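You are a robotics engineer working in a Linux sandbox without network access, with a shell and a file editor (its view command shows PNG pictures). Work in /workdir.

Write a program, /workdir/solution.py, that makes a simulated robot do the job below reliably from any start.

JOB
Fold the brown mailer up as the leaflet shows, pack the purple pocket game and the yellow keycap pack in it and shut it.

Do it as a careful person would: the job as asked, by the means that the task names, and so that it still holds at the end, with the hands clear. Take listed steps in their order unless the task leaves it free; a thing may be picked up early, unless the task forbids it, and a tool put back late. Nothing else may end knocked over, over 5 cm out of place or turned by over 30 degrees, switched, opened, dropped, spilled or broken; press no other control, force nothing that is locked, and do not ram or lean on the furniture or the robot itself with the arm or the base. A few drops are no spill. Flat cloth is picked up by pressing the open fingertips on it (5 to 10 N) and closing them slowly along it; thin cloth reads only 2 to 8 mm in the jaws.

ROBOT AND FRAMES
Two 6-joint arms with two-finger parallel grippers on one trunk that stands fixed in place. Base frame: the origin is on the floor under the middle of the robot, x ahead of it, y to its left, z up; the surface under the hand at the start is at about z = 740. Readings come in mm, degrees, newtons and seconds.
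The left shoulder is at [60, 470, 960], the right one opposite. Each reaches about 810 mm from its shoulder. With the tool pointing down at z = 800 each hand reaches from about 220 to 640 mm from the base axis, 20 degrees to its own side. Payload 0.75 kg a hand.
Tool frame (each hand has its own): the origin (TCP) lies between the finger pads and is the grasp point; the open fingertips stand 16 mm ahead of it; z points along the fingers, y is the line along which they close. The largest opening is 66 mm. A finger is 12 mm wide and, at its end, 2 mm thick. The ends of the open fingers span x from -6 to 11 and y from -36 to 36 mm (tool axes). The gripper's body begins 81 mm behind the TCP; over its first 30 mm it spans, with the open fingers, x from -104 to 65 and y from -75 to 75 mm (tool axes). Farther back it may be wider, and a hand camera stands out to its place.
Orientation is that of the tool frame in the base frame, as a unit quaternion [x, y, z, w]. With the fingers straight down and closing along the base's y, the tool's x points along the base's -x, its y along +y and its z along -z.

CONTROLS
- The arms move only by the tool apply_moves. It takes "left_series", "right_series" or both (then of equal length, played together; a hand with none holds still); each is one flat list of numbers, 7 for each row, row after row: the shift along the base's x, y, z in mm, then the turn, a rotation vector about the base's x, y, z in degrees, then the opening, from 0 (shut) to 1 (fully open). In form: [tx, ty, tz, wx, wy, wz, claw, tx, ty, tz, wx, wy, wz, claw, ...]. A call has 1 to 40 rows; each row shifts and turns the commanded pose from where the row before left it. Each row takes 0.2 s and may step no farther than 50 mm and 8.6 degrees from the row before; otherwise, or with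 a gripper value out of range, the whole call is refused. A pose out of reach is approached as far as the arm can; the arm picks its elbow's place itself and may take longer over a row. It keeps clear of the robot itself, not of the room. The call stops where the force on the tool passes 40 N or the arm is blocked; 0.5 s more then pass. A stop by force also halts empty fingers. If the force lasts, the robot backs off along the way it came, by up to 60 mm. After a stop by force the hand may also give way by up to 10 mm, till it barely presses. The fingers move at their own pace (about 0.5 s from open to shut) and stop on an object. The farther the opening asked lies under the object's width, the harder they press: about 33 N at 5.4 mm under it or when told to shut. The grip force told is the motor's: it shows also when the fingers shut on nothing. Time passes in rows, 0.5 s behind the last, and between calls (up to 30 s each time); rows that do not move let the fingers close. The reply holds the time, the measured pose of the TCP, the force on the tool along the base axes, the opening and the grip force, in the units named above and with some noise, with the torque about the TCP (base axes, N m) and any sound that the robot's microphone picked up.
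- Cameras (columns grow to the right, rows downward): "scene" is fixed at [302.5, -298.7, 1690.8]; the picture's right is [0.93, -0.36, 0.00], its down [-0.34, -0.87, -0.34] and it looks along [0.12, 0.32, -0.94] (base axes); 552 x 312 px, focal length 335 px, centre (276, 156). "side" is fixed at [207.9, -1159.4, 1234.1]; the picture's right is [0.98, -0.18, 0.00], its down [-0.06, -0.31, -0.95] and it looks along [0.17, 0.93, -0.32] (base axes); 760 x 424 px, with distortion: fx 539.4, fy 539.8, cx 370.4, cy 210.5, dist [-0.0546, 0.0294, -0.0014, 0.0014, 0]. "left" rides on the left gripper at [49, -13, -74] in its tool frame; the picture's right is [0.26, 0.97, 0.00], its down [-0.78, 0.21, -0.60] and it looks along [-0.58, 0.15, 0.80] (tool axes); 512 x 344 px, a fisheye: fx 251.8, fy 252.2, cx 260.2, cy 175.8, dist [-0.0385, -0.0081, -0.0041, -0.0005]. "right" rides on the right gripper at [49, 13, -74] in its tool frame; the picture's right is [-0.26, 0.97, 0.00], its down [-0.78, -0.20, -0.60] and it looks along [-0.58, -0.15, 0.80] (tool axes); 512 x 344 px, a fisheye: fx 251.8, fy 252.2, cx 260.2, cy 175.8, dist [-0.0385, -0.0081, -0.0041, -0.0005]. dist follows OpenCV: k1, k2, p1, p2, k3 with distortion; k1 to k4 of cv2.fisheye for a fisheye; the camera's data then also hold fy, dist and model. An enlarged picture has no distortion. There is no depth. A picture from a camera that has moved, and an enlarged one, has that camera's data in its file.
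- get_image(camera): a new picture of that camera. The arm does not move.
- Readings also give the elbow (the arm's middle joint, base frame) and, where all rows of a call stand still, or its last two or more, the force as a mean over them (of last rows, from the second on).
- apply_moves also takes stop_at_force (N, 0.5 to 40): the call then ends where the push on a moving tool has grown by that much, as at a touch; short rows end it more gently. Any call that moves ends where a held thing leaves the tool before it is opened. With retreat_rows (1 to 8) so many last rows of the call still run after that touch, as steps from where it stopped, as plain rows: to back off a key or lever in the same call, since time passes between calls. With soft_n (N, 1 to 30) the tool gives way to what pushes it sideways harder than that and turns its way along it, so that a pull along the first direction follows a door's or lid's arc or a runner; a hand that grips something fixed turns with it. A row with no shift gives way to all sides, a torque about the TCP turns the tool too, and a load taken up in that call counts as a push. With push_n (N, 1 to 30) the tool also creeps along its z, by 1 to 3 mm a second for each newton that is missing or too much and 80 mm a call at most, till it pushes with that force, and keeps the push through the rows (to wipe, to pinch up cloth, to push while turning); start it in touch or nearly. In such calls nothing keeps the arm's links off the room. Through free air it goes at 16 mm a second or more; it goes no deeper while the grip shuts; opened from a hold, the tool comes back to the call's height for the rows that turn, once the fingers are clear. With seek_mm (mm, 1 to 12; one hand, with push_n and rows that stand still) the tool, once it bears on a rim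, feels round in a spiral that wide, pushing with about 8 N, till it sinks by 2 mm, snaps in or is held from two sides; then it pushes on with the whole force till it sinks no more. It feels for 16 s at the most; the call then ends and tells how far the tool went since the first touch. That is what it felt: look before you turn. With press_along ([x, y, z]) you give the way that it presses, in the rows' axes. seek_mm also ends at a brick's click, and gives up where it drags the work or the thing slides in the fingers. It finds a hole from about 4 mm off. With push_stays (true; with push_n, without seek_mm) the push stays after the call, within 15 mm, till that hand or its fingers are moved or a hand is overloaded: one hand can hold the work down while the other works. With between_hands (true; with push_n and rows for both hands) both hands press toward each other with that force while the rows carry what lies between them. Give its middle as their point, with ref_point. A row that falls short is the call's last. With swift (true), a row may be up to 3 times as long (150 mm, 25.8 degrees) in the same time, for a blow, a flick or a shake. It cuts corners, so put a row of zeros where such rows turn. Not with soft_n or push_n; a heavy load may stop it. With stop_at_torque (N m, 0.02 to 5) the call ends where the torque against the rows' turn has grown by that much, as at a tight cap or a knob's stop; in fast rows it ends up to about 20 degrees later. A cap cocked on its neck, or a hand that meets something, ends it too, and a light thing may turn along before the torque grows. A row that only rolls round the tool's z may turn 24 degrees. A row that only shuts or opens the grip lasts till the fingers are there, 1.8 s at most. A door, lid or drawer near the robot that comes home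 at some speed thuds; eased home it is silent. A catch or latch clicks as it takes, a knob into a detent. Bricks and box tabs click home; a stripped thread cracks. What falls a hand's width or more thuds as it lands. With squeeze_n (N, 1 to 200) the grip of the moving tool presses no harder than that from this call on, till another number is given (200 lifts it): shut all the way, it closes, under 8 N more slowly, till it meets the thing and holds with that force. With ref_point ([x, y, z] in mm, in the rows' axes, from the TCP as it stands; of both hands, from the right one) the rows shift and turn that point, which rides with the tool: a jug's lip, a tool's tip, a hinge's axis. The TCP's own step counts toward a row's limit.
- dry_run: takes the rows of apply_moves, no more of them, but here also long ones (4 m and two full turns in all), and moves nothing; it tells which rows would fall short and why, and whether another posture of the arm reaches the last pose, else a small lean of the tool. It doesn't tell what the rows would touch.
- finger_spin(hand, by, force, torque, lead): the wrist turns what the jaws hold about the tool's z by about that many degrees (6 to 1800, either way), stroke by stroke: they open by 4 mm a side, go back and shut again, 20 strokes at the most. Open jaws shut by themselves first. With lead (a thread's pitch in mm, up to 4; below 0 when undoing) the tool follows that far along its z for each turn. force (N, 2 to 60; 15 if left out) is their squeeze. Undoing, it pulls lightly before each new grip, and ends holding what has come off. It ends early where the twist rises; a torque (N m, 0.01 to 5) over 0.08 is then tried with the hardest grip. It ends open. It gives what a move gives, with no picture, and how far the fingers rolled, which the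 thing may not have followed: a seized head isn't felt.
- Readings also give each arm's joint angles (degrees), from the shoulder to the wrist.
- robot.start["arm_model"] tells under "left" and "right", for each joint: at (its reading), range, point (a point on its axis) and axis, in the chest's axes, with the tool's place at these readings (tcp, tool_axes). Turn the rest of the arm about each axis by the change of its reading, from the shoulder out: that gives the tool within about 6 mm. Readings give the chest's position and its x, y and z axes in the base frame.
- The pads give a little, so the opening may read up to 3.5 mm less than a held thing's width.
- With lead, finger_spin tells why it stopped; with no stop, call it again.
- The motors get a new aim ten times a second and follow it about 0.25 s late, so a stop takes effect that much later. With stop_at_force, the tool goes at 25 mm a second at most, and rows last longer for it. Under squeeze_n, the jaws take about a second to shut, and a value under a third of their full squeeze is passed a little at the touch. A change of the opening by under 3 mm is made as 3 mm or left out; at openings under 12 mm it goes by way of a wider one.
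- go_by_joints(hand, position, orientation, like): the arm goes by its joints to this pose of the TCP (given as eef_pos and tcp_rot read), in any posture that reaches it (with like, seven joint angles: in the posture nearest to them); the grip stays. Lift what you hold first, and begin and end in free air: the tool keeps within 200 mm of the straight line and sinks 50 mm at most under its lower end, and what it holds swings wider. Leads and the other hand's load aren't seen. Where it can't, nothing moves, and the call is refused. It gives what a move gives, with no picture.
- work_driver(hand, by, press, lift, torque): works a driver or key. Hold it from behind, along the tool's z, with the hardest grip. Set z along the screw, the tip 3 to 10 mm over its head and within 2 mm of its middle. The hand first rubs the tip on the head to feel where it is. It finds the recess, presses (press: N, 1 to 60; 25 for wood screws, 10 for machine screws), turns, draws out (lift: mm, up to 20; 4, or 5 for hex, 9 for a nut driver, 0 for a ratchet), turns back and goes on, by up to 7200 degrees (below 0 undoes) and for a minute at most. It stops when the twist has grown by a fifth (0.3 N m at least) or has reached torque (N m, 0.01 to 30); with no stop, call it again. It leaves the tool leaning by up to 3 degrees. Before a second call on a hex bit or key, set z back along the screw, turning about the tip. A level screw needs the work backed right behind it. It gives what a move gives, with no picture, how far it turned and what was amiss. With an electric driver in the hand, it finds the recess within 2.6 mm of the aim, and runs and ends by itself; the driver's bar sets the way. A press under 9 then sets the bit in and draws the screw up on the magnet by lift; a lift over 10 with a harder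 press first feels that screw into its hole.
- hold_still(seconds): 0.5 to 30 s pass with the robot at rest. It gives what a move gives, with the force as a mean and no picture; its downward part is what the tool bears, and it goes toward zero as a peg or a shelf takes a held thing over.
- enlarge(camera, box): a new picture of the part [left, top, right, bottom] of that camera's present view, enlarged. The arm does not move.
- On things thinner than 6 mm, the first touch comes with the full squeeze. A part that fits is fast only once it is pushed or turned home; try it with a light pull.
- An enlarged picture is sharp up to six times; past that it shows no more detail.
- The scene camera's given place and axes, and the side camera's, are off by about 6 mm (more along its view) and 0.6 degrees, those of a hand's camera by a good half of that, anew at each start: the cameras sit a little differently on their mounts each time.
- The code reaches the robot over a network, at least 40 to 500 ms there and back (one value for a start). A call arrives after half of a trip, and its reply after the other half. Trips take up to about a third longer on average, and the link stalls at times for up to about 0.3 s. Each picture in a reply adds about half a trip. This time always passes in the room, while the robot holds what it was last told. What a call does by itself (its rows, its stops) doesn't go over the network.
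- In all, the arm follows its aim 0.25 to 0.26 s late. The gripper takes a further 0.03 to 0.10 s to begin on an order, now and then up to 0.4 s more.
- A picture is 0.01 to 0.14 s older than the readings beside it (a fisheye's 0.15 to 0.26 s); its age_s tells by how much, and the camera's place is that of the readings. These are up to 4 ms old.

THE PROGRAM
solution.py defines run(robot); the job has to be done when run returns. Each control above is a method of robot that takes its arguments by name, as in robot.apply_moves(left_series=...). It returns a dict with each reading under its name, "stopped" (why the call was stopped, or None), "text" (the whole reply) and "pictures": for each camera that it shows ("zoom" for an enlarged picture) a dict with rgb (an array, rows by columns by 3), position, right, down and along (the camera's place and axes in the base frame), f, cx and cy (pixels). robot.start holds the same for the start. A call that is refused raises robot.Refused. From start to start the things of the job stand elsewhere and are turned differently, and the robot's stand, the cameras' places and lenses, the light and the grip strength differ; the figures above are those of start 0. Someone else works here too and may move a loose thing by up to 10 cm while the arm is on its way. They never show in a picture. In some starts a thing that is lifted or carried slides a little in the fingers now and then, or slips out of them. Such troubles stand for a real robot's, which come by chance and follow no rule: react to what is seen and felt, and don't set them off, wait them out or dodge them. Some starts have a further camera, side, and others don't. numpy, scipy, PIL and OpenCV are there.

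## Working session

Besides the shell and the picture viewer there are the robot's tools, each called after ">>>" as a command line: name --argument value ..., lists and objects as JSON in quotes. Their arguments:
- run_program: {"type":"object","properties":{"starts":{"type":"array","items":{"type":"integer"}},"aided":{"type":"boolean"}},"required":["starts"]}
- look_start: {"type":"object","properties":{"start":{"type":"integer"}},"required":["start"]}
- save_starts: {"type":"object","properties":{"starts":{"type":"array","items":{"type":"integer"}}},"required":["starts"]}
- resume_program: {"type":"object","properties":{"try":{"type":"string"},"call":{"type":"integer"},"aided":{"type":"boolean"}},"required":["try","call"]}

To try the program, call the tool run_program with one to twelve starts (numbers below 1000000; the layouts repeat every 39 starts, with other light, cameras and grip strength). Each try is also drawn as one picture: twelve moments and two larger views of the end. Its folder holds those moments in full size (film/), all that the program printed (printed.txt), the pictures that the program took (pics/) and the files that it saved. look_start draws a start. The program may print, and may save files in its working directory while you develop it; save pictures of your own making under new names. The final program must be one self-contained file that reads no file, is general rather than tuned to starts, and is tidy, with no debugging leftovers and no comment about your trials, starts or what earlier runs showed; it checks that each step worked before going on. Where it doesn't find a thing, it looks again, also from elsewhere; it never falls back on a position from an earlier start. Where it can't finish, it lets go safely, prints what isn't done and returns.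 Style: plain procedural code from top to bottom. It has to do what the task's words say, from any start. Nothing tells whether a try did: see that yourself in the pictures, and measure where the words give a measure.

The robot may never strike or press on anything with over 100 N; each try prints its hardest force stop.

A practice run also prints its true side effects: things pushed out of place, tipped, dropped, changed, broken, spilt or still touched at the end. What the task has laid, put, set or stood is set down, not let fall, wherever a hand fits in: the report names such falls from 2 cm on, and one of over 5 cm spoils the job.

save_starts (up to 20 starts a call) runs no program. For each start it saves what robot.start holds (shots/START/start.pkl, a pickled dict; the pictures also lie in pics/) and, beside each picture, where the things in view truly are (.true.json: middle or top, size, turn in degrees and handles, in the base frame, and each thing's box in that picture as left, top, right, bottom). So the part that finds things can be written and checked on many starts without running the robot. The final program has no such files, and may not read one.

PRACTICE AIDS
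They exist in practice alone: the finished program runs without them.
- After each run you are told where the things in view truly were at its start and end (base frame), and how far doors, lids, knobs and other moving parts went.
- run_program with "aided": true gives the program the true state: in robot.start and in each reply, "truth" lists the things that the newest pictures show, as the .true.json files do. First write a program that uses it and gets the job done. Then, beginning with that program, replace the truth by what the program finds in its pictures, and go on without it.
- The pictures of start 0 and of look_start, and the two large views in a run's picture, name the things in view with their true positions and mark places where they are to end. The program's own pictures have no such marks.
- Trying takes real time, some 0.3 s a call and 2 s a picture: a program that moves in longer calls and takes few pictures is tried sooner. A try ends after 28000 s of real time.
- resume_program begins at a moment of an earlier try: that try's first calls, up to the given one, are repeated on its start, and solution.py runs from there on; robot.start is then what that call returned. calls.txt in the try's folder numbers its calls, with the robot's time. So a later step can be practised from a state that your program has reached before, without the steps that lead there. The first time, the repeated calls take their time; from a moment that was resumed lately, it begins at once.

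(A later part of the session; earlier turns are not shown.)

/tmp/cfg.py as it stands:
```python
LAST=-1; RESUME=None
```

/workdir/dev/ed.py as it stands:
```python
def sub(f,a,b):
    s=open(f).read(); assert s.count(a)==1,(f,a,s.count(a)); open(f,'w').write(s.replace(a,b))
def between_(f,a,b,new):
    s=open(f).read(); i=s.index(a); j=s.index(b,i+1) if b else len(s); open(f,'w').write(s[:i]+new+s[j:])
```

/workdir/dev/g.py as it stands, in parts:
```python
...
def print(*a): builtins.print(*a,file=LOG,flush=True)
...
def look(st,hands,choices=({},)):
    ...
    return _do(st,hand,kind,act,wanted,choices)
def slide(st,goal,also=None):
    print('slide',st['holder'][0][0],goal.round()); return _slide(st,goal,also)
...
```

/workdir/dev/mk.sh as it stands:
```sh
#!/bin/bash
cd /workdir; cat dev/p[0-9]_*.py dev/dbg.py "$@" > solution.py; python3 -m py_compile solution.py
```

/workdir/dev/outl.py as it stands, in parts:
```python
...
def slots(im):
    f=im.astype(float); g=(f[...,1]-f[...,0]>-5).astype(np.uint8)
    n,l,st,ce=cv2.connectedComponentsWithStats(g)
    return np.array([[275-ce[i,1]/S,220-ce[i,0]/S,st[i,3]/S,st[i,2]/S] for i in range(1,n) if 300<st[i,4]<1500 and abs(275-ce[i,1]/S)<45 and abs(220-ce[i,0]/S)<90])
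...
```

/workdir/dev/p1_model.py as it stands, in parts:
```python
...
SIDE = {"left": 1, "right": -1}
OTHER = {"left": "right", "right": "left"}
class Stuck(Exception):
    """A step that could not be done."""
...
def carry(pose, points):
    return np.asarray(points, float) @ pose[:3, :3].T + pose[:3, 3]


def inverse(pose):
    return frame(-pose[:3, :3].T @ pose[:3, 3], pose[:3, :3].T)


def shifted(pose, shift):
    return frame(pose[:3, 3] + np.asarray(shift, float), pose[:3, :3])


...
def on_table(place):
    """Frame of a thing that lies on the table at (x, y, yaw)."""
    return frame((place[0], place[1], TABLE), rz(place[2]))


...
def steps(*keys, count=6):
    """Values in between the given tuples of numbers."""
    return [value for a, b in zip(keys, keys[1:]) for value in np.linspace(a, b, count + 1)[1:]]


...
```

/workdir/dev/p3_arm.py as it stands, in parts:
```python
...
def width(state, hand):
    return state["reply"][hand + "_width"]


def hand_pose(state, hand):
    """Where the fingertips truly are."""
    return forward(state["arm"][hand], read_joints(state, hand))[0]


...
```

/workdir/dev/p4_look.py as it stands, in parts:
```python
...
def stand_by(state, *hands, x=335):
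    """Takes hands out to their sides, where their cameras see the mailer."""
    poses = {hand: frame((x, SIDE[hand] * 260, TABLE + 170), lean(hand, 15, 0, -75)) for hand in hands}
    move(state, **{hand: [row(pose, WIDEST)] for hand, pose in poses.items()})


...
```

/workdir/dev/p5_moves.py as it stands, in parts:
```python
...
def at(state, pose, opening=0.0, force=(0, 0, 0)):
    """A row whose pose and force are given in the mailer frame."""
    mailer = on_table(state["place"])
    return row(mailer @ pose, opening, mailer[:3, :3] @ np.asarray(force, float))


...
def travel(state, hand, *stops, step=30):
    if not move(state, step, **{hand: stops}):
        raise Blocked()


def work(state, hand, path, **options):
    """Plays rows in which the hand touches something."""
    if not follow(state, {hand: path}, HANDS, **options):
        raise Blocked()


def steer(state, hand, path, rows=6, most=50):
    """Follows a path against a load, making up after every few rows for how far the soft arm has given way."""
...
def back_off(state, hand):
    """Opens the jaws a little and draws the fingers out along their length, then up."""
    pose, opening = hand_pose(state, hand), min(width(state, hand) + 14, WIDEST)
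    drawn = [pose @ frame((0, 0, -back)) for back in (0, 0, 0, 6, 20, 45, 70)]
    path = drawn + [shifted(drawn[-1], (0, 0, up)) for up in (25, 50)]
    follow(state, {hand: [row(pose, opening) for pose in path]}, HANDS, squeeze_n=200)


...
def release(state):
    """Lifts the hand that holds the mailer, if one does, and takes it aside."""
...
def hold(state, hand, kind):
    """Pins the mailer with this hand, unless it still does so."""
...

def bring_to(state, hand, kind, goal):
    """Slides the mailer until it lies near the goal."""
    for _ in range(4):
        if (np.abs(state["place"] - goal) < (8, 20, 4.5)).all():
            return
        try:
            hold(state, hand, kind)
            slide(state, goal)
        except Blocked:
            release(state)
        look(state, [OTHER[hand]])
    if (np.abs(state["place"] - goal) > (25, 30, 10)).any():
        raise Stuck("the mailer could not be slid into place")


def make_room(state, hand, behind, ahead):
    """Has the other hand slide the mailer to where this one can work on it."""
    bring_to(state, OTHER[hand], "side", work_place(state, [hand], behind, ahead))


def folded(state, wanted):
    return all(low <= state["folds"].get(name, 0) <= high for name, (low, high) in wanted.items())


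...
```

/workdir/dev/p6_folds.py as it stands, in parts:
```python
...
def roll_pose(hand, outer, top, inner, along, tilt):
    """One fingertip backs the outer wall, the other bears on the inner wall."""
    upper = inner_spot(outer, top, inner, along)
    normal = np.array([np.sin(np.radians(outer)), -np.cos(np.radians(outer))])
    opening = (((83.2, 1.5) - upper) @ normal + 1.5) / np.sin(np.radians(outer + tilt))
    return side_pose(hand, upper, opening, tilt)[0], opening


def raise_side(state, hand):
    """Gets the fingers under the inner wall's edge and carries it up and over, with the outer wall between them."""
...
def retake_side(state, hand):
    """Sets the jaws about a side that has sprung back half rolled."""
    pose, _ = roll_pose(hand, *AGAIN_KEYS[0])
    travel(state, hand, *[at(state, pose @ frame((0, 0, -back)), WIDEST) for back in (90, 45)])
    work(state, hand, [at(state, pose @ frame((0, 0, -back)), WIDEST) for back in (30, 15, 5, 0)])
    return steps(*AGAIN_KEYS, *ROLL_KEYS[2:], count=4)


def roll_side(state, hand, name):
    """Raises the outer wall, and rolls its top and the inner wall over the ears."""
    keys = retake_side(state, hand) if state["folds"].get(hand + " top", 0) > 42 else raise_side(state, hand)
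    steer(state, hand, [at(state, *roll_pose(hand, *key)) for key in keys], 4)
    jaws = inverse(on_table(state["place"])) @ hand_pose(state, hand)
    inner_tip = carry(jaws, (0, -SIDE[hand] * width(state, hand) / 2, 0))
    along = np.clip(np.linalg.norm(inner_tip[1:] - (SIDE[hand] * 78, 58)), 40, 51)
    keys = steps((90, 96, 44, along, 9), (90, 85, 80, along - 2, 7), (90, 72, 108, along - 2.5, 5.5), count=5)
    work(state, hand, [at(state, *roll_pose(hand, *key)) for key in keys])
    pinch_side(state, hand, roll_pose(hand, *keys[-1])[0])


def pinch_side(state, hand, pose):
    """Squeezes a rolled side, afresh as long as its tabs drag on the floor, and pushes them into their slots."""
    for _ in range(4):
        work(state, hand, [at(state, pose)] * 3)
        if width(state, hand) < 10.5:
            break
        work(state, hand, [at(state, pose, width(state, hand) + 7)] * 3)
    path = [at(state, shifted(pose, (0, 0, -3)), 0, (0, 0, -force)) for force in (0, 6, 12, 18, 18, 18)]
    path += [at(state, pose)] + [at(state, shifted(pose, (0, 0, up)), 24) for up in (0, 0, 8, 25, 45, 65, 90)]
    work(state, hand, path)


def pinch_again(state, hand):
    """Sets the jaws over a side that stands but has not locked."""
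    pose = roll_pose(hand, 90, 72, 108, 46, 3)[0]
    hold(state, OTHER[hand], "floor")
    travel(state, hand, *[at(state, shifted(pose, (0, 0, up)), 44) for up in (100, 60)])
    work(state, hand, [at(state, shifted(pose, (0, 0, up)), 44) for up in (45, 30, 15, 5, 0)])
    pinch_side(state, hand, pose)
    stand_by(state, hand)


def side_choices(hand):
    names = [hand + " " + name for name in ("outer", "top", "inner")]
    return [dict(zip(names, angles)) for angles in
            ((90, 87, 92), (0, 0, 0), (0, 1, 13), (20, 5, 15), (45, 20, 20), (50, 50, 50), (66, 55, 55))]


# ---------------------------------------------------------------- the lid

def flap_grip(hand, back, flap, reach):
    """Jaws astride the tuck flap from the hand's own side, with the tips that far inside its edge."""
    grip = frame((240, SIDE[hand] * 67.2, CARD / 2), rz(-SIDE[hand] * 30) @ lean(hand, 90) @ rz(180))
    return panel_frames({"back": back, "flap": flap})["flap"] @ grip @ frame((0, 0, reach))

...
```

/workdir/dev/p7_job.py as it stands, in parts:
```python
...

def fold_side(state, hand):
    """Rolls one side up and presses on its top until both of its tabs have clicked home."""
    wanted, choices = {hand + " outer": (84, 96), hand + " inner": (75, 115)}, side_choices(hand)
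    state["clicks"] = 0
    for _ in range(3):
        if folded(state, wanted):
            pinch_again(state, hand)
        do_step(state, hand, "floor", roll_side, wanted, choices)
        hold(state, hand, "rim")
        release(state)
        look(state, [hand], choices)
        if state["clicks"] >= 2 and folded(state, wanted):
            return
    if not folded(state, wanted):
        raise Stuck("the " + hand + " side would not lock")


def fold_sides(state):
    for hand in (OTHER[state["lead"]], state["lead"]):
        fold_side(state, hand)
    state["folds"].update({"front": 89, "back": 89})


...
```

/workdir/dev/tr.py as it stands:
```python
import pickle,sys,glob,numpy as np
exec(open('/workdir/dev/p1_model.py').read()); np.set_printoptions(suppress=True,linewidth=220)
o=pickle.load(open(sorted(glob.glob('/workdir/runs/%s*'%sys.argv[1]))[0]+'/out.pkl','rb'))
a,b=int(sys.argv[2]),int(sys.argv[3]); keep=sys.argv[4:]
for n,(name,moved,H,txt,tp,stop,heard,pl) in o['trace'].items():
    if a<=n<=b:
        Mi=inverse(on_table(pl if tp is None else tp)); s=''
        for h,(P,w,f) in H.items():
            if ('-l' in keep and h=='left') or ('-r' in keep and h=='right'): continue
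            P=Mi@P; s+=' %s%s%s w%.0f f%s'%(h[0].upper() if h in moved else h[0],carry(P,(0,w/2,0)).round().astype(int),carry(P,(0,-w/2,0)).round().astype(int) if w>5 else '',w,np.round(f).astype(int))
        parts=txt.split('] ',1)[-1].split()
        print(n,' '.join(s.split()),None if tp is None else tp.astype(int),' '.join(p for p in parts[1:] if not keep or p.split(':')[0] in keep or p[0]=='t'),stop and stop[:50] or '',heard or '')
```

>>> resume_program --try "081_start155" --call 279 --aided true

```text
start 155: the program ran to its end; ended at 948 s after 106 calls; force stops 0; side effects: none; picture: runs/082_start155/film.png
truly, at the start (base frame, mm): brown mailer middle [298.0, -70.0, 741.0], turned -121.0 degrees; purple pocket game middle [279.0, 311.0, 748.0], turned 155.0 degrees; brown mailer inside top [302.0, -73.0, 743.0], turned -121.0 degrees; yellow keycap pack middle [304.0, -342.0, 748.0], turned -166.0 degrees; brown mailer right lid wing middle [389.0, -233.0, 741.0], turned to 0.0 degrees (shut 90.0, open 0.0); brown mailer right back ear middle [314.0, -200.0, 741.0], turned to 0.0 degrees (shut 90.0, open 0.0); brown mailer lid middle [436.0, -153.0, 741.0], turned to -0.0 degrees (shut 90.0, open 0.0); brown mailer back wall middle [368.0, -112.0, 741.0], turned to -0.0 degrees (shut 90.0, open 0.0); brown mailer right outer wall middle [241.0, -166.0, 741.0], turned to -0.0 degrees (shut 90.0, open 0.0); brown mailer right wall top middle [224.0, -194.0, 741.0], turned to 0.0 degrees (shut 90.0, open 0.0); brown mailer tuck flap middle [501.0, -192.0, 741.0], turned to -0.0 degrees (shut 90.0, open 0.0); brown mailer right inner wall middle [208.0, -221.0, 741.0], turned to 0.0 degrees (shut 90.0, open 0.0); brown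 mailer left front ear middle [283.0, 59.0, 741.0], turned to -0.0 degrees (shut 90.0, open 0.0); brown mailer left lid wing middle [484.0, -74.0, 741.0], turned to 0.0 degrees (shut 90.0, open 0.0); brown mailer left outer wall middle [356.0, 26.0, 741.0], turned to -0.0 degrees (shut 90.0, open 0.0); brown mailer left back ear middle [420.0, -23.0, 741.0], turned to 0.0 degrees (shut 90.0, open 0.0)
truly, at the end (base frame, mm): brown mailer middle [362.0, -3.0, 741.0], turned -92.0 degrees; purple pocket game middle [380.0, 425.0, 748.0], turned 90.0 degrees; brown mailer inside top [365.0, -3.0, 743.0], turned -92.0 degrees; yellow keycap pack middle [380.0, -426.0, 748.0], turned -89.0 degrees; brown mailer right lid wing middle [409.0, -98.0, 850.0], turned to 7.9 degrees (shut 90.0, open 0.0); brown mailer left lid wing middle [419.0, 87.0, 850.0], turned to 0.5 degrees (shut 90.0, open 0.0); brown mailer right wall top middle [358.0, -83.0, 798.0], turned to 93.6 degrees (shut 90.0, open 0.0); brown mailer left wall top middle [365.0, 77.0, 798.0], turned to 93.2 degrees (shut 90.0, open 0.0); brown mailer right outer wall middle [358.0, -87.0, 770.0], turned to 89.5 degrees (shut 90.0, open 0.0); brown mailer right front ear middle [328.0, -82.0, 769.0], turned to 89.4 degrees (shut 90.0, open 0.0); brown mailer left outer wall middle [365.0, 80.0, 770.0], turned to 89.5 degrees (shut 90.0, open 0.0); brown mailer left front ear middle [335.0, 78.0, 769.0], turned to 89.4 degrees (shut 90.0, open 0.0); brown mailer right inner wall middle [358.0, -79.0, 770.0], turned to 85.7 degrees (shut 90.0, open 0.0); brown mailer right back ear middle [388.0, -84.0, 769.0], turned to 89.4 degrees (shut 90.0, open 0.0); brown mailer left inner wall middle [365.0, 73.0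, 770.0], turned to 86.1 degrees (shut 90.0, open 0.0); brown mailer left back ear middle [395.0, 76.0, 769.0], turned to 89.4 degrees (shut 90.0, open 0.0)
truly, parts that move: brown mailer right lid wing turns from 90 (shut) to 0 (open) degrees: 0 at the start, -4.9 to 41.9 on the way, 7.9 at the end; brown mailer right back ear turns from 90 (shut) to 0 (open) degrees: 0 at the start, -41.6 to 158.7 on the way, 89.4 at the end; brown mailer lid turns from 90 (shut) to 0 (open) degrees: -0 at the start, -0.7 to 8.8 on the way, -0.4 at the end; brown mailer back wall turns from 90 (shut) to 0 (open) degrees: -0 at the start, -0.1 to 152.3 on the way, 89.4 at the end; brown mailer right outer wall turns from 90 (shut) to 0 (open) degrees: -0 at the start, -0.2 to 90.5 on the way, 89.5 at the end; brown mailer right wall top turns from 90 (shut) to 0 (open) degrees: 0 at the start, -0.5 to 98.9 on the way, 93.6 at the end; brown mailer tuck flap turns from 90 (shut) to 0 (open) degrees: -0 at the start, -0 to 0.3 on the way, 0.2 at the end; brown mailer right inner wall turns from 90 (shut) to 0 (open) degrees: 0 at the start, 0 to 108.4 on the way, 85.7 at the end
DONE retries {} ['scene', 'right', 'left', 'side'] right
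```

```bash
cd /workdir/dev; python3 tr.py 082_start155 305 315 F B lo lt li -r | cut -c1-140;  python3 tr.py 082_start155 355 366 F B ro rt ri -l | cut -c1-140
```

```text
305 L[11 85 14][11 44 21] w42 f[-1 1 3] [360  -4  -2] t0 F:87 B:87 lo:90 lt:98 li:42  
306 L[10 85 15][10 74 17] w12 f[ 3 -1 1] [361  -5  -3] t0 B:87 lo:89 lt:69 li:106  
307 L[10 84 15][10 75 16] w9 f[ 1 -1 2] [360  -5  -3] t0 B:86 lo:89 lt:71 li:108  
308 L[10 85 15][11 76 16] w9 f[ 1 -1 4] [360  -5  -3] t0 B:86 lo:89 lt:72 li:107  
309 L[12 85 16][12 76 17] w9 f[ 3 -3 3] [360  -5  -2] t0 B:86 lo:89 lt:73 li:106  
310 L[11 84 14][11 75 15] w10 f[ 4 -5 7] [360  -4  -2] t0 B:86 lo:89 lt:76 li:103  
311 L[10 85 11][10 75 11] w10 f[ 5 -3 11] [360  -4  -2] t0 F:87 B:86 lo:89 lt:80 li:99  click, click
312 L[10 84 7][ 9 75 8] w10 f[ 8 -9 10] [360  -4  -2] t0 F:87 B:86 lo:89 lt:80 li:99  
313 L[ 9 85 4][ 9 75 5] w10 f[ 6 -10 11] [360  -4  -2] t0 F:87 B:86 lo:89 lt:80 li:99  
314 L[ 8 89 100][ 9 64 103] w25 f[ 1 -1 0] [360  -4  -2] t0 lo:89 lt:80 li:98  
315 L[ -5 273 170][-68 254 174] w66 f[-1 1 0] [360  -4  -2] t0 F:88 B:88 lo:89 li:98  
355 R[ 9 -36 39][ 9 -85 28] w51 f[-1 -4 1] [360  -1  -2] t0 F:88 B:88 ro:90 rt:86 ri:34  
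356 R[ 12 -44 23][ 11 -86 15] w43 f[2 0 1] [360  -1  -1] t0 F:88 B:88 ro:90 rt:98 ri:40  
357 R[ 12 -43 21][ 11 -84 14] w42 f[0 2 0] [361  -1  -1] t0 F:88 B:88 ro:90 rt:98 ri:43  
358 R[ 9 -73 14][ 9 -84 13] w11 f[ 2 3 -1] [361  -1  -1] t0 F:88 B:88 ro:89 rt:69 ri:108  
359 R[ 9 -75 14][ 9 -84 13] w9 f[ 1 3 -2] [361  -1  -1] t0 F:87 B:88 ro:89 rt:75 ri:105  
360 R[ 10 -75 14][ 10 -85 13] w10 f[ 1 2 -2] [360  -1  -1] t0 F:87 B:88 ro:89 rt:75 ri:105  
361 R[ 10 -75 14][ 10 -84 13] w10 f[3 4 5] [360  -1  -1] t0 F:87 B:88 ro:89 rt:75 ri:105  
362 R[ 10 -75 14][ 10 -84 13] w10 f[2 6 7] [360  -1  -1] t0 F:87 B:88 ro:89 rt:76 ri:103  
363 R[ 10 -75 13][ 10 -85 12] w10 f[ 4 8 12] [360  -1  -1] t0 F:88 B:88 ro:89 rt:80 ri:100  click, click
364 R[ 10 -75 10][ 10 -85 9] w10 f[ 3 5 13] [360  -1  -1] t0 F:88 B:88 ro:89 rt:80 ri:100  
365 R[ 9 -76 7][ 9 -85 6] w10 f[ 4 7 16] [360  -1  -1] t0 F:88 B:88 ro:89 rt:80 ri:100  
366 R[ 10 -70 101][ 10 -95 98] w25 f[ 0 -1 -2] [360  -1  -1] t0 ro:89 rt:80 ri:98  
```

```bash
cd /workdir/dev; python3 - <<'EOF'
from ed import *
between_('p6_folds.py','def roll_side(state, hand, name):','def side_choices','''def pinch_side(state, hand, pose):
    """Squeezes a rolled side, afresh as long as its tabs drag on the floor, then wipes them down into their slots."""
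    for _ in range(5):
        work(state, hand, [at(state, pose)] * 3, squeeze_n=200)
        if width(state, hand) < 10.5:
            break
        work(state, hand, [at(state, pose, width(state, hand) + 7)] * 3)
    keys = [(0, 0)] * 3 + steps((0, 0), (1, 10), (3, 14), (4.5, 17), (4.5, 17), count=3)
    work(state, hand, [at(state, shifted(pose, (0, 0, -down)), 0, (0, 0, -force)) for down, force in keys], squeeze_n=12)
    path = [at(state, shifted(pose, (0, 0, up)), 24) for up in (-5, -5, 0, 8, 25, 45, 65, 90)]
    work(state, hand, path, squeeze_n=200)


def roll_side(state, hand):
    """Raises the outer wall, and rolls its top and the inner wall over the ears."""
    keys = retake_side(state, hand) if state["folds"].get(hand + " top", 0) > 42 else raise_side(state, hand)
    steer(state, hand, [at(state, *roll_pose(hand, *key)) for key in keys], 4)
    jaws = inverse(on_table(state["place"])) @ hand_pose(state, hand)
    inner_tip = carry(jaws, (0, -SIDE[hand] * width(state, hand) / 2, 0))
    along = np.clip(np.linalg.norm(inner_tip[1:] - (SIDE[hand] * 78, 58)), 40, 51)
    keys = steps((90, 96, 44, along, 9), (90, 85, 80, along - 2, 7), (90, 72, 108, along - 2.5, 5.5), count=5)
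    work(state, hand, [at(state, *roll_pose(hand, *key)) for key in keys])
    pinch_side(state, hand, roll_pose(hand, *keys[-1])[0])


def pinch_again(state, hand):
    """Sets the jaws over a side that stands but has not locked."""
    pose = roll_pose(hand, 90, 72, 108, 46, 3)[0]
    travel(state, hand, *[at(state, shifted(pose, (0, 0, up)), 44) for up in (100, 60)])
    work(state, hand, [at(state, shifted(pose, (0, 0, up)), 44) for up in (45, 30, 15, 5, 0)])
    pinch_side(state, hand, pose)


''')
between_('p7_job.py','def fold_side(state, hand):','def fold_sides','''def fold_side(state, hand):
    """Rolls one side up until its tabs click home, and presses its top flat."""
    standing, choices = {hand + " outer": (84, 96), hand + " inner": (75, 115)}, side_choices(hand)
    state["clicks"] = 0
    for _ in range(6):
        try:
            hold(state, OTHER[hand], "floor")
            (pinch_again if folded(state, standing) else roll_side)(state, hand)
        except Blocked:
            back_off(state, hand)
        stand_by(state, hand)
        if state["clicks"]:
            state["folds"].update(choices[0])
            break
        look(state, [hand], choices)
    if not folded(state, standing):
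        raise Stuck("the " + hand + " side would not lock")
    hold(state, hand, "rim")
    release(state)


''')
between_('p5_moves.py','def bring_to(','def make_room','''def bring_to(state, hand, kind, goal):
    """Slides the mailer until it lies near the goal, aiming beyond that once it has fallen short."""
    beyond = 0
    for _ in range(4):
        if (np.abs(state["place"] - goal) < (8, 20, 4.5)).all():
            return
        try:
            hold(state, hand, kind)
            slide(state, goal + beyond)
        except Blocked:
            release(state)
        look(state, [OTHER[hand]])
        beyond = 0.7 * np.clip(goal - state["place"], (-10, -10, -4), (10, 10, 4))
    if (np.abs(state["place"] - goal) > (25, 30, 10)).any():
        raise Stuck("the mailer could not be slid into place")


''')
sub('g.py',"def slide(st,goal,also=None):","""_rs,_pa=roll_side,pinch_again
def roll_side(st,h): print('roll_side',h,'@%d'%st['robot'].n); ACTS.append('roll:'+h); _rs(st,h)
def pinch_again(st,h): print('pinch_again',h,'@%d'%st['robot'].n); ACTS.extend(['again:'+h]*2); _pa(st,h)
def slide(st,goal,also=None):""")
EOF
for r in ../runs/081_*; do echo $r; grep -h "pack \|held" $r/log.txt | grep -v STOP| sed 's/true (\[//; s/, 748.0\]//; s/True//' | awk '{$1="";print}' | cut -c1-62 | tr '\n' '|' | tr -s ' '; echo; grep -c "^slide" $r/log.txt; done
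```

```text
../runs/081_start119
 poc [382.1 212.9 114.6] 0.98 835 380.0, 218.0, 115.0)| key [ 347.8 -362.9 100.5] 0.93 753 347.0, -359.0, 101.0)| poc [382.6 212.8 115. ] 0.84 187 380.0, 218.0, 115.0)| key [ 346.5 -363.4 100.5] 0.89 163 347.0, -359.0, 101.0)| poc [381.7 424.5 0.6] 0.93 157 380.0, 431.0, 0.0)| poc h 81 shift [ 0.1 -0.7 -2.3] [ 0.2 -2.7 0.2] est-true [ 1.| key [ 380.4 -422.8 -0. ] 0.95 222 381.0, -420.0, 0.0)| key h 62 shift [-0.4 0.5 -1.1] [ 0.3 0.6 -0.1] est-true [ 0.5|
2
../runs/081_start120
 poc [347.9 362.4 154. ] 0.90 598 349.0, 364.0, 154.0)| key [ 340.9 -202.1 0.8] 0.99 1176 343.0, -202.0, 1.0)| poc [348.1 362. 153.9] 0.86 252 349.0, 364.0, 154.0)| key [ 339.9 -201.9 1. ] 0.94 243 343.0, -202.0, 1.0)| poc [379.6 424.1 0.3] 0.88 257 380.0, 426.0, 0.0)| poc h 69 shift [-0.4 -0.1 -0.9] [ 0.1 -2.8 0. ] est-true [-2.| key [ 379.6 -423.4 -0.1] 0.96 189 382.0, -425.0, 0.0)| key h 90 shift [-1.2 0.2 -1.3] [0.1 0.4 0. ] est-true [-2.2 -|
2
../runs/081_start121
 poc [426. 310.1 164.8] 0.95 733 425.0, 307.0, 165.0)| key [ 422.9 -328.8 27.6] 0.98 832 420.0, -333.0, 28.0)| poc [426.2 309.2 164.2] 0.88 247 425.0, 307.0, 165.0)| key [ 421.6 -330.1 27.9] 0.95 159 420.0, -333.0, 28.0)| key [ 464.2 -374.6 30.9] 0.87 140 462.0, -379.0, 31.0)| key [ 465.3 -374.8 31.8] 0.91 178 462.0, -379.0, 31.0)| poc [383.1 423.9 0.2] 0.84 176 382.0, 422.0, 0.0)| poc h 77 shift [ 0.5 0.1 -2. ] [-0.1 -2. 0.3] est-true [ 0.1 | key [ 379.4 -425.4 -0.3] 0.96 229 377.0, -428.0, 0.0)| key h 71 shift [ 0.7 0.2 -1.7] [ 0. 0.4 -0.1] est-true [ 2.6 |
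3
../runs/081_start146
 poc [289.9 217.4 131.6] 0.90 822 280.0, 223.0, 132.0)| key [ 335.4 -332.5 98.8] 0.93 823 330.0, -328.0, 99.0)| poc [289.1 216.8 131.5] 0.75 177 280.0, 223.0, 132.0)| key [ 333.8 -333.2 98.6] 0.94 181 330.0, -328.0, 99.0)| poc [381.2 424.3 0.3] 0.72 128 371.0, 430.0, 1.0)| poc h 80 shift [-0.7 -0.6 -1.8] [ 0.1 -2.5 0. ] est-true [ 7.| key [ 378.4 -424.3 -0.1] 0.96 184 376.0, -419.0, 1.0)| key h 90 shift [ 0. 0.5 -1.6] [0. 0.5 0. ] est-true [ 5.9 -5.|
5
../runs/081_start147
 poc [347.7 368.9 158.6] 0.92 579 347.0, 372.0, 158.0)| key [ 390. -258.6 75.1] 0.96 864 388.0, -258.0, 75.0)| poc [347.2 368.4 158.5] 0.89 229 347.0, 372.0, 158.0)| key [ 390. -258.6 75.2] 0.88 181 388.0, -258.0, 75.0)| poc [379.3 425.5 0. ] 0.90 234 379.0, 429.0, 0.0)| poc h 91 shift [-3.2 -0.3 -0.9] [ 0. -1.5 0.3] est-true [ 1. | key [ 384.8 -422.8 0.3] 0.89 194 381.0, -423.0, 0.0)| key h 64 shift [-0.7 -0.1 -0.2] [ 0.3 -0.2 -0. ] est-true [ 2|
5
../runs/081_start155
 poc [280.4 310.5 65.2] 0.93 663 279.0, 311.0, 65.0)| key [ 305.7 -341.8 103.8] 0.83 660 304.0, -342.0, 104.0)| poc [279.3 308.3 65.6] 0.80 165 279.0, 311.0, 65.0)| key [ 305. -341.4 103.7] 0.87 194 304.0, -342.0, 104.0)| poc [380.4 423.5 -1.1] 0.88 177 380.0, 425.0, 0.0)| poc h 88 shift [-0.7 -0.8 -4.2] [ 0.2 -1.1 0.3] est-true [ 0.| key [ 380.8 -425.5 0.6] 0.93 154 380.0, -426.0, 1.0)| key h 70 shift [-0.2 0.3 -0.4] [0.1 1.6 0.3] est-true [ 1.4 0|
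16
```

```bash
cd /workdir/dev; ls; cat go.sh; wc -l p*.py; ./go.sh 8; python3 -m py_compile ../solution.py && echo OK
```

```text
D.pkl
arm1.py
arm2.py
cal1.py
cal2.py
cal3.py
cal4.py
cal5.py
cal6.py
cal7.py
cal8.py
cal9.py
calopt.py
dbg.py
dry.py
e1.py
e10.py
e11.py
e12.py
e13.py
e14.py
e15.py
e16.py
e17.py
e18.py
e19.py
e2.py
e20.py
e21.py
e22.py
e23.py
e24.py
e25.py
e26.py
e27.py
e28.py
e29.py
e3.py
e4.py
e5.py
e6.py
e7.py
e8.py
e9.py
ears.py
ed.py
f1.py
fr.pkl
g.py
geo.py
go.sh
items0.py
lib0.py
lid.py
lk.py
lk2.py
m.png
mk.sh
mont.py
off.py
old_p1.py
old_p2.py
old_p3.py
old_p3b.py
old_p4.py
outl.py
p1_model.py
p2_vision.py
p3_arm.py
p4_look.py
p5_moves.py
p6_folds.py
p7_job.py
pin.py
pk.py
plt.py
rect.png
sd.py
side.py
t.py
t2.py
tab.py
tops.py
tr.py
x4_moves.py
#!/bin/bash
# go.sh LAST [run stage]
cd /workdir; if [ -n "$2" ]; then R="('$2','$3')"; else R=None; fi
echo "LAST=$1; RESUME=$R" > /tmp/cfg.py; dev/mk.sh dev/g.py /tmp/cfg.py $X
  166 p1_model.py
  226 p2_vision.py
  265 p3_arm.py
  239 p4_look.py
  190 p5_moves.py
  319 p6_folds.py
  241 p7_job.py
   20 pin.py
   10 pk.py
   13 plt.py
 1689 total
OK
```

```bash
cd /workdir/dev; cat p1*.py p2*.py
```

```text
"""Folds the brown mailer, packs the pocket game and the keycap pack in it, and shuts it."""
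import re

import cv2
import numpy as np
from scipy.optimize import least_squares
from scipy.spatial.transform import Rotation as Rot

TABLE = 740.0
STAND_FRONT, STAND_TOP = 178.0, 833.0
CARD = 3.0
HANDS = ("left", "right")
SIDE = {"left": 1, "right": -1}
OTHER = {"left": "right", "right": "left"}


class Stuck(Exception):
    """A step that could not be done."""


# ---------------------------------------------------------------- geometry (mm and degrees)

def turn(vector):
    """Rotation matrix of a rotation vector."""
    return cv2.Rodrigues(np.radians(np.asarray(vector, float)))[0]


def turn_vector(matrix):
    return np.degrees(Rot.from_matrix(matrix).as_rotvec())


def rx(angle):
    return turn((angle, 0, 0))


def ry(angle):
    return turn((0, angle, 0))


def rz(angle):
    return turn((0, 0, angle))


def frame(position=(0, 0, 0), rotation=np.eye(3)):
    pose = np.eye(4)
    pose[:3, :3] = rotation
    pose[:3, 3] = position
    return pose


def twist(six):
    return frame(six[:3], turn(six[3:]))


def hinge(point, axis, angle):
    rotation = turn(np.asarray(axis, float) * angle)
    return frame(point - rotation @ point, rotation)


def carry(pose, points):
    return np.asarray(points, float) @ pose[:3, :3].T + pose[:3, 3]


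def inverse(pose):
    return frame(-pose[:3, :3].T @ pose[:3, 3], pose[:3, :3].T)


def shifted(pose, shift):
    return frame(pose[:3, 3] + np.asarray(shift, float), pose[:3, :3])


def squared_up(columns):
    left, _, right = np.linalg.svd(np.column_stack(columns))
    return left @ right


def on_table(place):
    """Frame of a thing that lies on the table at (x, y, yaw)."""
    return frame((place[0], place[1], TABLE), rz(place[2]))


def place_of(pose):
    return np.array([pose[0, 3], pose[1, 3], np.degrees(np.arctan2(pose[1, 0], pose[0, 0]))])


def steps(*keys, count=6):
    """Values in between the given tuples of numbers."""
    return [value for a, b in zip(keys, keys[1:]) for value in np.linspace(a, b, count + 1)[1:]]


# ---------------------------------------------------------------- shapes of the things
# Mailer frame: u runs from the front wall to the lid, v to the left, z up from the table.

def both_sides(half):
    return half + [(u, -v) for u, v in half[::-1]]


def fore_and_aft(half):
    return half + [(-u, v) for u, v in half[::-1]]


def die_cut():
    """Each panel's name, parent, point on its crease, way out from the crease and outline in the flat blank."""
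    panels = [
        ("base", None, (0, 0), (1, 0), both_sides([(52.5, 83.2), (-52.5, 83.2)])),
        ("front", "base", (-52.5, 0), (-1, 0),
         both_sides([(-52.5, 80), (-109.5, 80), (-109.5, 10.5), (-103.5, 8.5), (-99.5, 3)])),
        ("back", "base", (52.5, 0), (1, 0), both_sides([(109.5, 80), (52.5, 80)])),
        ("lid", "back", (109.5, 0), (1, 0), both_sides([(211.2, 72.5), (109.5, 72.5)])),
        ("flap", "lid", (211.2, 0), (1, 0),
         both_sides([(261.7, 45), (260, 53.3), (254.3, 61.7), (247.5, 65.8), (241, 67.2), (211.2, 67.2)])),
    ]
    ear = [(107, 80), (105.6, 103.2), (91.5, 127.7), (60, 127.7), (55.3, 123.3), (55.3, 80)]
    wing = [(204.5, 72.3), (187.7, 119.5), (155.6, 119.5), (143, 112.4), (131.6, 104), (122.3, 94.8),
            (115.7, 85.3), (112, 76), (111.7, 72.3)]
    inner = [(49.4, 147.1), (46.4, 201.7), (38.3, 201.7), (35.5, 204.5), (19.5, 204.5), (16.5, 201.7)]
    for hand, s in SIDE.items():
        for name, parent, crease, outline in (
            ("front ear", "front", 80, [(-u, v) for u, v in ear]),
            ("back ear", "back", 80, ear),
            ("outer", "base", 83.2, fore_and_aft([(52.5, 83.2), (54, 89), (54, 140.3)])),
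            ("top", hand + " outer", 140.3, fore_and_aft([(49.7, 140.3), (49.4, 147.1)])),
            ("inner", hand + " top", 147.1, fore_and_aft(inner)),
            ("wing", "lid", 72.3, wing),
        ):
            panels.append((hand + " " + name, parent, (0, s * crease), (0, s), [(u, s * v) for u, v in outline]))
    return panels


def make_shape(listed, thickness, colour, spacing):
    """Hinged plates, each with points along both of its rims and the direction of the edge there."""
    panels = {}
    for name, parent, crease, outward, outline in listed:
        outline, points, tangents = np.array(outline, float), [], []
        for a, b in zip(outline, np.roll(outline, -1, 0)):
            length = np.linalg.norm(b - a)
            count = max(round(length / spacing), 1)
            for k in range(count):
                points += [(*(a + (b - a) * (k + 0.5) / count), z) for z in (0, thickness)]
                tangents += [(*((b - a) / length), 0)] * 2
        panels[name] = {"parent": parent, "crease": np.array([*crease, thickness / 2]), "outline": outline,
                        "axis": np.cross([*outward, 0], [0, 0, 1.0]), "outward": np.array([*outward, 0.0]),
                        "rim": np.array(points), "tangents": np.array(tangents),
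                        "line": [name] + (panels[parent]["line"] if parent else [])}
    corners = np.vstack([panel["outline"] for panel in panels.values()])
    return {"panels": panels, "thickness": thickness, "colour": colour, "corners": corners}


def make_pack(length, width, height, colour):
    outline = both_sides([(length / 2, width / 2), (-length / 2, width / 2)])
    return {**make_shape([("base", None, (0, 0), (1, 0), outline)], height, colour, 2.5), "width": width}


MAILER = make_shape(die_cut(), CARD, "card", 5.0)
PANELS = MAILER["panels"]
PACKS = {"pocket game": make_pack(82, 56, 17, "purple"), "keycap pack": make_pack(90, 44, 17, "yellow")}


def panel_frames(folds, panels=PANELS):
    """Where each panel lies in its thing's frame, given the creases' angles."""
    frames = {None: np.eye(4)}
    for name, panel in panels.items():
        frames[name] = frames[panel["parent"]]
        if folds.get(name):
            frames[name] = frames[name] @ hinge(panel["crease"], panel["axis"], folds[name])
    return {name: frames[name] for name in panels}


# ---------------------------------------------------------------- pictures

TABLE_GREEN = np.array([122, 145, 128], np.float32)
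CELL = 4.0      # mm per pixel of a top view


def camera_frame(picture):
    return frame(picture["position"], squared_up([picture["right"], picture["down"], picture["along"]]))


def pixels(picture, local):
    """Pixels of points that are given in the camera's own frame."""
    x, y, z = np.moveaxis(np.asarray(local, float), -1, 0)
    k = picture.get("dist")
    if picture.get("model") == "fisheye":
        radius = np.hypot(x, y) + 1e-9
        angle = np.minimum(np.arctan2(radius, z), 1.45)
        t = angle ** 2
        scale = angle * (1 + t * (k[0] + t * (k[1] + t * (k[2] + t * k[3])))) / radius
        a, b = x * scale, y * scale
    else:
        a, b = x / np.maximum(z, 1.0), y / np.maximum(z, 1.0)
        if k is not None:
            t = np.minimum(a * a + b * b, 2.0)
            scale = 1 + t * (k[0] + t * (k[1] + t * k[4]))
            a, b = (a * scale + 2 * k[2] * a * b + k[3] * (t + 2 * a * a),
                    b * scale + k[2] * (t + 2 * b * b) + 2 * k[3] * a * b)
    return np.stack([a * picture["f"] + picture["cx"], b * picture.get("fy", picture["f"]) + picture["cy"]], -1)


def sample(image, spots):
    spots = np.clip(spots, -9, 9999).astype(np.float32)
    return cv2.remap(image, spots[..., 0], spots[..., 1], cv2.INTER_LINEAR)


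def rays_of(picture, camera):
    """The direction in which each pixel looks, near enough."""
    height, width = picture["rgb"].shape[:2]
    a, b = np.meshgrid(np.arange(width) - picture["cx"], np.arange(height) - picture["cy"])
    radius = np.hypot(a, b) + 1e-6
    depth = radius / np.tan(radius / picture["f"]) if picture.get("model") == "fisheye" else picture["f"] + 0 * a
    return np.stack([a, b, depth], -1) @ camera[:3, :3].T / np.hypot(radius, depth)[..., None]


def make_view(picture, camera):
    """A picture as maps of card, purple and yellow: 1 for that colour, -1 for the table, 0 for the grey robot."""
    raw = cv2.GaussianBlur(picture["rgb"].astype(np.float32), (0, 0), 0.8)
    rays = rays_of(picture, camera)
    ends = camera[:2, 3] + rays[..., :2] * (camera[2, 3] - TABLE) / np.maximum(-rays[..., 2:], 1e-6)
    area = (np.abs(ends - (420, 0)) < (190, 520)).all(-1)
    colours = raw[area & (raw.sum(-1) > 150)]
    table = TABLE_GREEN
    if len(colours) > 300:
        redness = (colours[:, 0] - colours[:, 1]) / colours.sum(1)
        table = np.median(colours[redness < np.percentile(redness, 5) + 0.025], axis=0)
    red, green, blue = np.moveaxis(raw * TABLE_GREEN / table, -1, 0)
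    total = red + green + blue + 30
    card = (red - green) / total / 0.057 + np.clip((raw[..., 0] - 240) / 25, 0, 1)
    purple = (blue - green) / total / 0.04
    yellow = np.minimum(2 * card + 0.9, 2 - purple)
    grey = (total < 330) & (np.abs(card) < 0.45) & (np.abs(purple) < 0.5) | (total < 70)
    return {"picture": picture, "camera": camera, "area": area, "steepness": -rays[..., 2], "card": card,
            "purple": np.minimum(purple, 3) * ~grey, "yellow": np.clip(yellow, -1.2, 2) * ~grey}


def votes(view, colour):
    """Firm votes for and against a colour; beyond the work area only those against count."""
    shade = view[colour]
    return (np.clip(2 * shade - 0.7, 0, 1) * view["area"] + np.clip(2 * shade + 0.7, -1, 0)).astype(np.float32)


def top_view(view, image, centre, half, height):
    """An image laid out on a level plane: rows along x, columns along y."""
    xs, ys = np.meshgrid(*(centre[k] + np.arange(-half[k], half[k] + CELL / 2, CELL) for k in (0, 1)), indexing="ij")
    local = carry(inverse(view["camera"]), np.stack([xs, ys, np.full_like(xs, height)], -1))
    spots = pixels(view["picture"], local)
    spots[local[..., 2] < 0.3 * np.linalg.norm(local, axis=-1)] = -9
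    return sample(image, spots)


def fill(mask, corners):
    cv2.fillPoly(mask, [np.round(np.clip(corners, -9000, 9000) * 8).astype(np.int32)], 1, shift=3)


def silhouette(view, camera, shape, frames, scale=1):
    """Mask of a thing as the camera would see it."""
    mask = np.zeros(np.array(view["card"].shape) * scale, np.uint8)
    to_camera = inverse(camera)
    for name, panel in shape["panels"].items():
        outline = panel["outline"]
        dense = np.linspace(outline, np.roll(outline, -1, 0), 6, endpoint=False, axis=1).reshape(-1, 2)
        for z in np.linspace(0, shape["thickness"], int(shape["thickness"] / 2) + 2):
            local = carry(to_camera @ frames[name], np.column_stack([dense, np.full(len(dense), z)]))
            fill(mask, (pixels(view["picture"], local) + 0.5) * scale - 0.5)
    return mask


def placed(shape, pose, folds):
    return {name: pose @ local for name, local in panel_frames(folds, shape["panels"]).items()}


# ---------------------------------------------------------------- finding things

def with_ring(inside, gap):
    """Weights that average over a mask, and over a ring around it."""
    ring = cv2.dilate(inside, None, iterations=gap + 5) - cv2.dilate(inside, None, iterations=gap)
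    return np.float32(inside / inside.sum()), np.float32(ring / ring.sum())


def peak(scores, centre, slack, yaw):
    spot = np.array(np.unravel_index(scores.argmax(), scores.shape))
    return float(scores.max()), np.array([*(centre[:2] - np.array(slack) + spot * CELL), yaw], float)


def search_mailer(folds, views, centre, slack, yaws):
    """The (x, y, yaw) at which the mailer's silhouette fits the views best."""
    size, level, peaks = 72, TABLE + CARD / 2, []
    tops = [top_view(view, votes(view, "card"), centre, np.array(slack) + size * CELL, level) for view in views]
    for yaw in yaws:
        frames, scores = placed(MAILER, on_table((*centre[:2], yaw)), folds), 0
        for view, top in zip(views, tops):
            eye, inside = view["camera"][:3, 3], np.zeros((2 * size + 1,) * 2, np.uint8)
            for name, panel in PANELS.items():
                corners = carry(frames[name], np.insert(panel["outline"], 2, CARD / 2, axis=1))
                cast = eye + (corners - eye) * (eye[2] - level) / np.maximum(eye[2] - corners[:, 2:], 20)
                fill(inside, ((cast[:, :2] - centre[:2]) / CELL + size)[:, ::-1])
            scores = scores + cv2.matchTemplate(top, np.subtract(*with_ring(inside, 0)), cv2.TM_CCORR)
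        peaks.append(peak(scores, centre, slack, yaw))
    return max(peaks, key=lambda found: found[0])[1]


def search_pack(shape, views, centre, slack):
    """How well (0 to 1) and at which (x, y, yaw) the views together show a pack with bare table all around it."""
    size, top, peaks = 20, 0, []
    for view in views:
        image = votes({**view, "area": 1}, shape["colour"]) * np.clip(view["steepness"] / 0.35 - 1, 0, 1)
        top = top + top_view(view, np.float32(image), centre, np.array(slack) + size * CELL, TABLE + shape["thickness"] / 2)
    top = np.clip(top / 1.2, -1, 1)
    for yaw in range(0, 180, 10):
        inside = np.zeros((2 * size + 1,) * 2, np.uint8)
        fill(inside, (shape["corners"] @ rz(yaw)[:2, :2].T / CELL + size)[:, ::-1])
        inside, ring = with_ring(inside, 1)
        scores = cv2.matchTemplate(top, inside, cv2.TM_CCORR) - cv2.matchTemplate(np.maximum(top, 2 * top), ring, cv2.TM_CCORR)
        peaks.append(peak(scores / 2, centre, slack, yaw))
    return max(peaks, key=lambda found: found[0])


def outline_matches(view, camera, shape, frames, reach):
    """Points of the silhouette that have an edge to the table near them: panel, point, pixels per mm, miss."""
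    picture, shade = view["picture"], view[shape["colour"]]
    mask = silhouette(view, camera, shape, frames, 2)
    names = np.concatenate([[name] * len(panel["rim"]) for name, panel in shape["panels"].items()])
    points = np.vstack([carry(frames[name], panel["rim"]) for name, panel in shape["panels"].items()])
    tangents = np.vstack([panel["tangents"] @ frames[name][:3, :3].T for name, panel in shape["panels"].items()])
    local = carry(inverse(camera), points)
    spots = pixels(picture, local)
    slopes = np.stack([pixels(picture, local + 0.1 * axis) - spots for axis in camera[:3, :3]], -1) * 10
    along = np.einsum("nij,nj->ni", slopes, tangents)
    normals = along[:, ::-1] * (1, -1) / (np.linalg.norm(along, axis=1, keepdims=True) + 1e-9)
    covered = sample(mask, (spots[:, None] + normals[:, None] * np.array([[1], [3], [-1], [-3]])) * 2 + 0.5) > 0
    outward, inward = ~covered[:, :2].any(1), ~covered[:, 2:].any(1)
    normals[inward] *= -1
    twins = spots.reshape(-1, 2, 2)[:, ::-1].reshape(-1, 2)
    keep = (outward != inward) & (local[:, 2] > 15) & (((twins - spots) * normals).sum(1) <= 0)
    keep = np.flatnonzero(keep & (spots > 3).all(1) & (spots < np.array(shade.shape[::-1]) - 4).all(1))
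    if not len(keep):
        return names[keep], points[keep], points[keep], np.zeros(0)
    offsets = np.arange(-reach - 3, reach + 3.01, 0.5)
    line = sample(shade, spots[keep, None] + normals[keep, None] * offsets[None, :, None])
    inside, outside = line[:, :-12], line[:, 12:]
    before, after = line[:, 6:-6] - (inside + outside) / 2, line[:, 7:-5] - (inside + outside) / 2
    crossing = (np.minimum(inside, -outside) > 0.44) & (before >= 0) & (after < 0)
    misses = np.where(crossing, offsets[6:-6] + 0.5 * before / np.where(crossing, before - after, 1), np.inf)
    miss = misses[np.arange(len(keep)), np.abs(misses).argmin(1)]
    keep, miss = keep[np.isfinite(miss)], miss[np.isfinite(miss)]
    return names[keep], points[keep], np.einsum("ni,nij->nj", normals[keep], slopes[keep]), miss


def motion(points, pulls, pose):
    """Pixels that matched points move per mm and degree of a twist of the frame that they ride on."""
    return np.hstack([pulls @ pose[:3, :3], np.radians(np.cross(points - pose[:3, 3], pulls) @ pose[:3, :3])])


def fit_outline(shape, views, pose, folds, doubt, loose, reaches):
    """Robust least squares of a thing's pose, its loose creases and the cameras, from the edges in all views."""
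    prior = np.concatenate([doubt, list(loose.values())] + [view["doubt"] for view in views])
    x, first = np.zeros(len(prior)), 6 + len(loose)
    for reach in reaches + (None,):
        fitted = {"pose": pose @ twist(x[:6]),
                  "folds": {**folds, **{name: folds.get(name, 0) + x[6 + k] for k, name in enumerate(loose)}},
                  "cameras": [view["camera"] @ twist(six) for view, six in zip(views, x[first:].reshape(-1, 6))]}
        if reach is None:
            break
        frames, rows, misses = placed(shape, fitted["pose"], fitted["folds"]), [], []
        for k, camera in enumerate(fitted["cameras"]):
            names, points, pulls, miss = outline_matches(views[k], camera, shape, frames, reach)
            slope = np.zeros((len(miss), len(x)))
            slope[:, :6] = motion(points, pulls, fitted["pose"])
            slope[:, first + 6 * k:first + 6 * k + 6] = -motion(points, pulls, camera)
            for column, name in enumerate(loose, 6):
                riding = np.array([name in PANELS[panel]["line"] for panel in names], bool)
                about = motion(points, pulls, frames[name] @ frame(PANELS[name]["crease"]))
                slope[:, column] = riding * (about[:, 3:] @ PANELS[name]["axis"])
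            rows.append(slope)
            misses.append(miss)
        slope, miss = np.vstack(rows), np.concatenate(misses)
        step, scale = np.zeros(len(x)), max(0.8, reach / 3)
        for _ in range(6):
            weight = 1 / (1 + ((slope @ step - miss) / scale) ** 2) ** 2 / (2 * scale) ** 2
            normal = slope.T @ (slope * weight[:, None]) + np.diag(prior ** -2.0)
            step = np.linalg.solve(normal, slope.T @ (weight * miss) - x / prior ** 2)
        x = x + step
    spread = np.linalg.inv(normal)
    return {**fitted, "spread": spread, "hits": int((np.abs(slope @ step - miss) < 1.2).sum()),
            "errors": dict(zip(loose, np.sqrt(np.diag(spread))[6:]))}


def agreement(views, pose, folds):
    """Square mm of card less square mm of table that the mailer's silhouette covers in all views."""
    total, frames = 0.0, placed(MAILER, pose, folds)
    for view in views:
        grain = np.linalg.norm(view["camera"][:3, 3] - pose[:3, 3]) / view["picture"]["f"]
        total += (silhouette(view, view["camera"], MAILER, frames) * votes(view, "card")).sum() * grain ** 2
    return total
```

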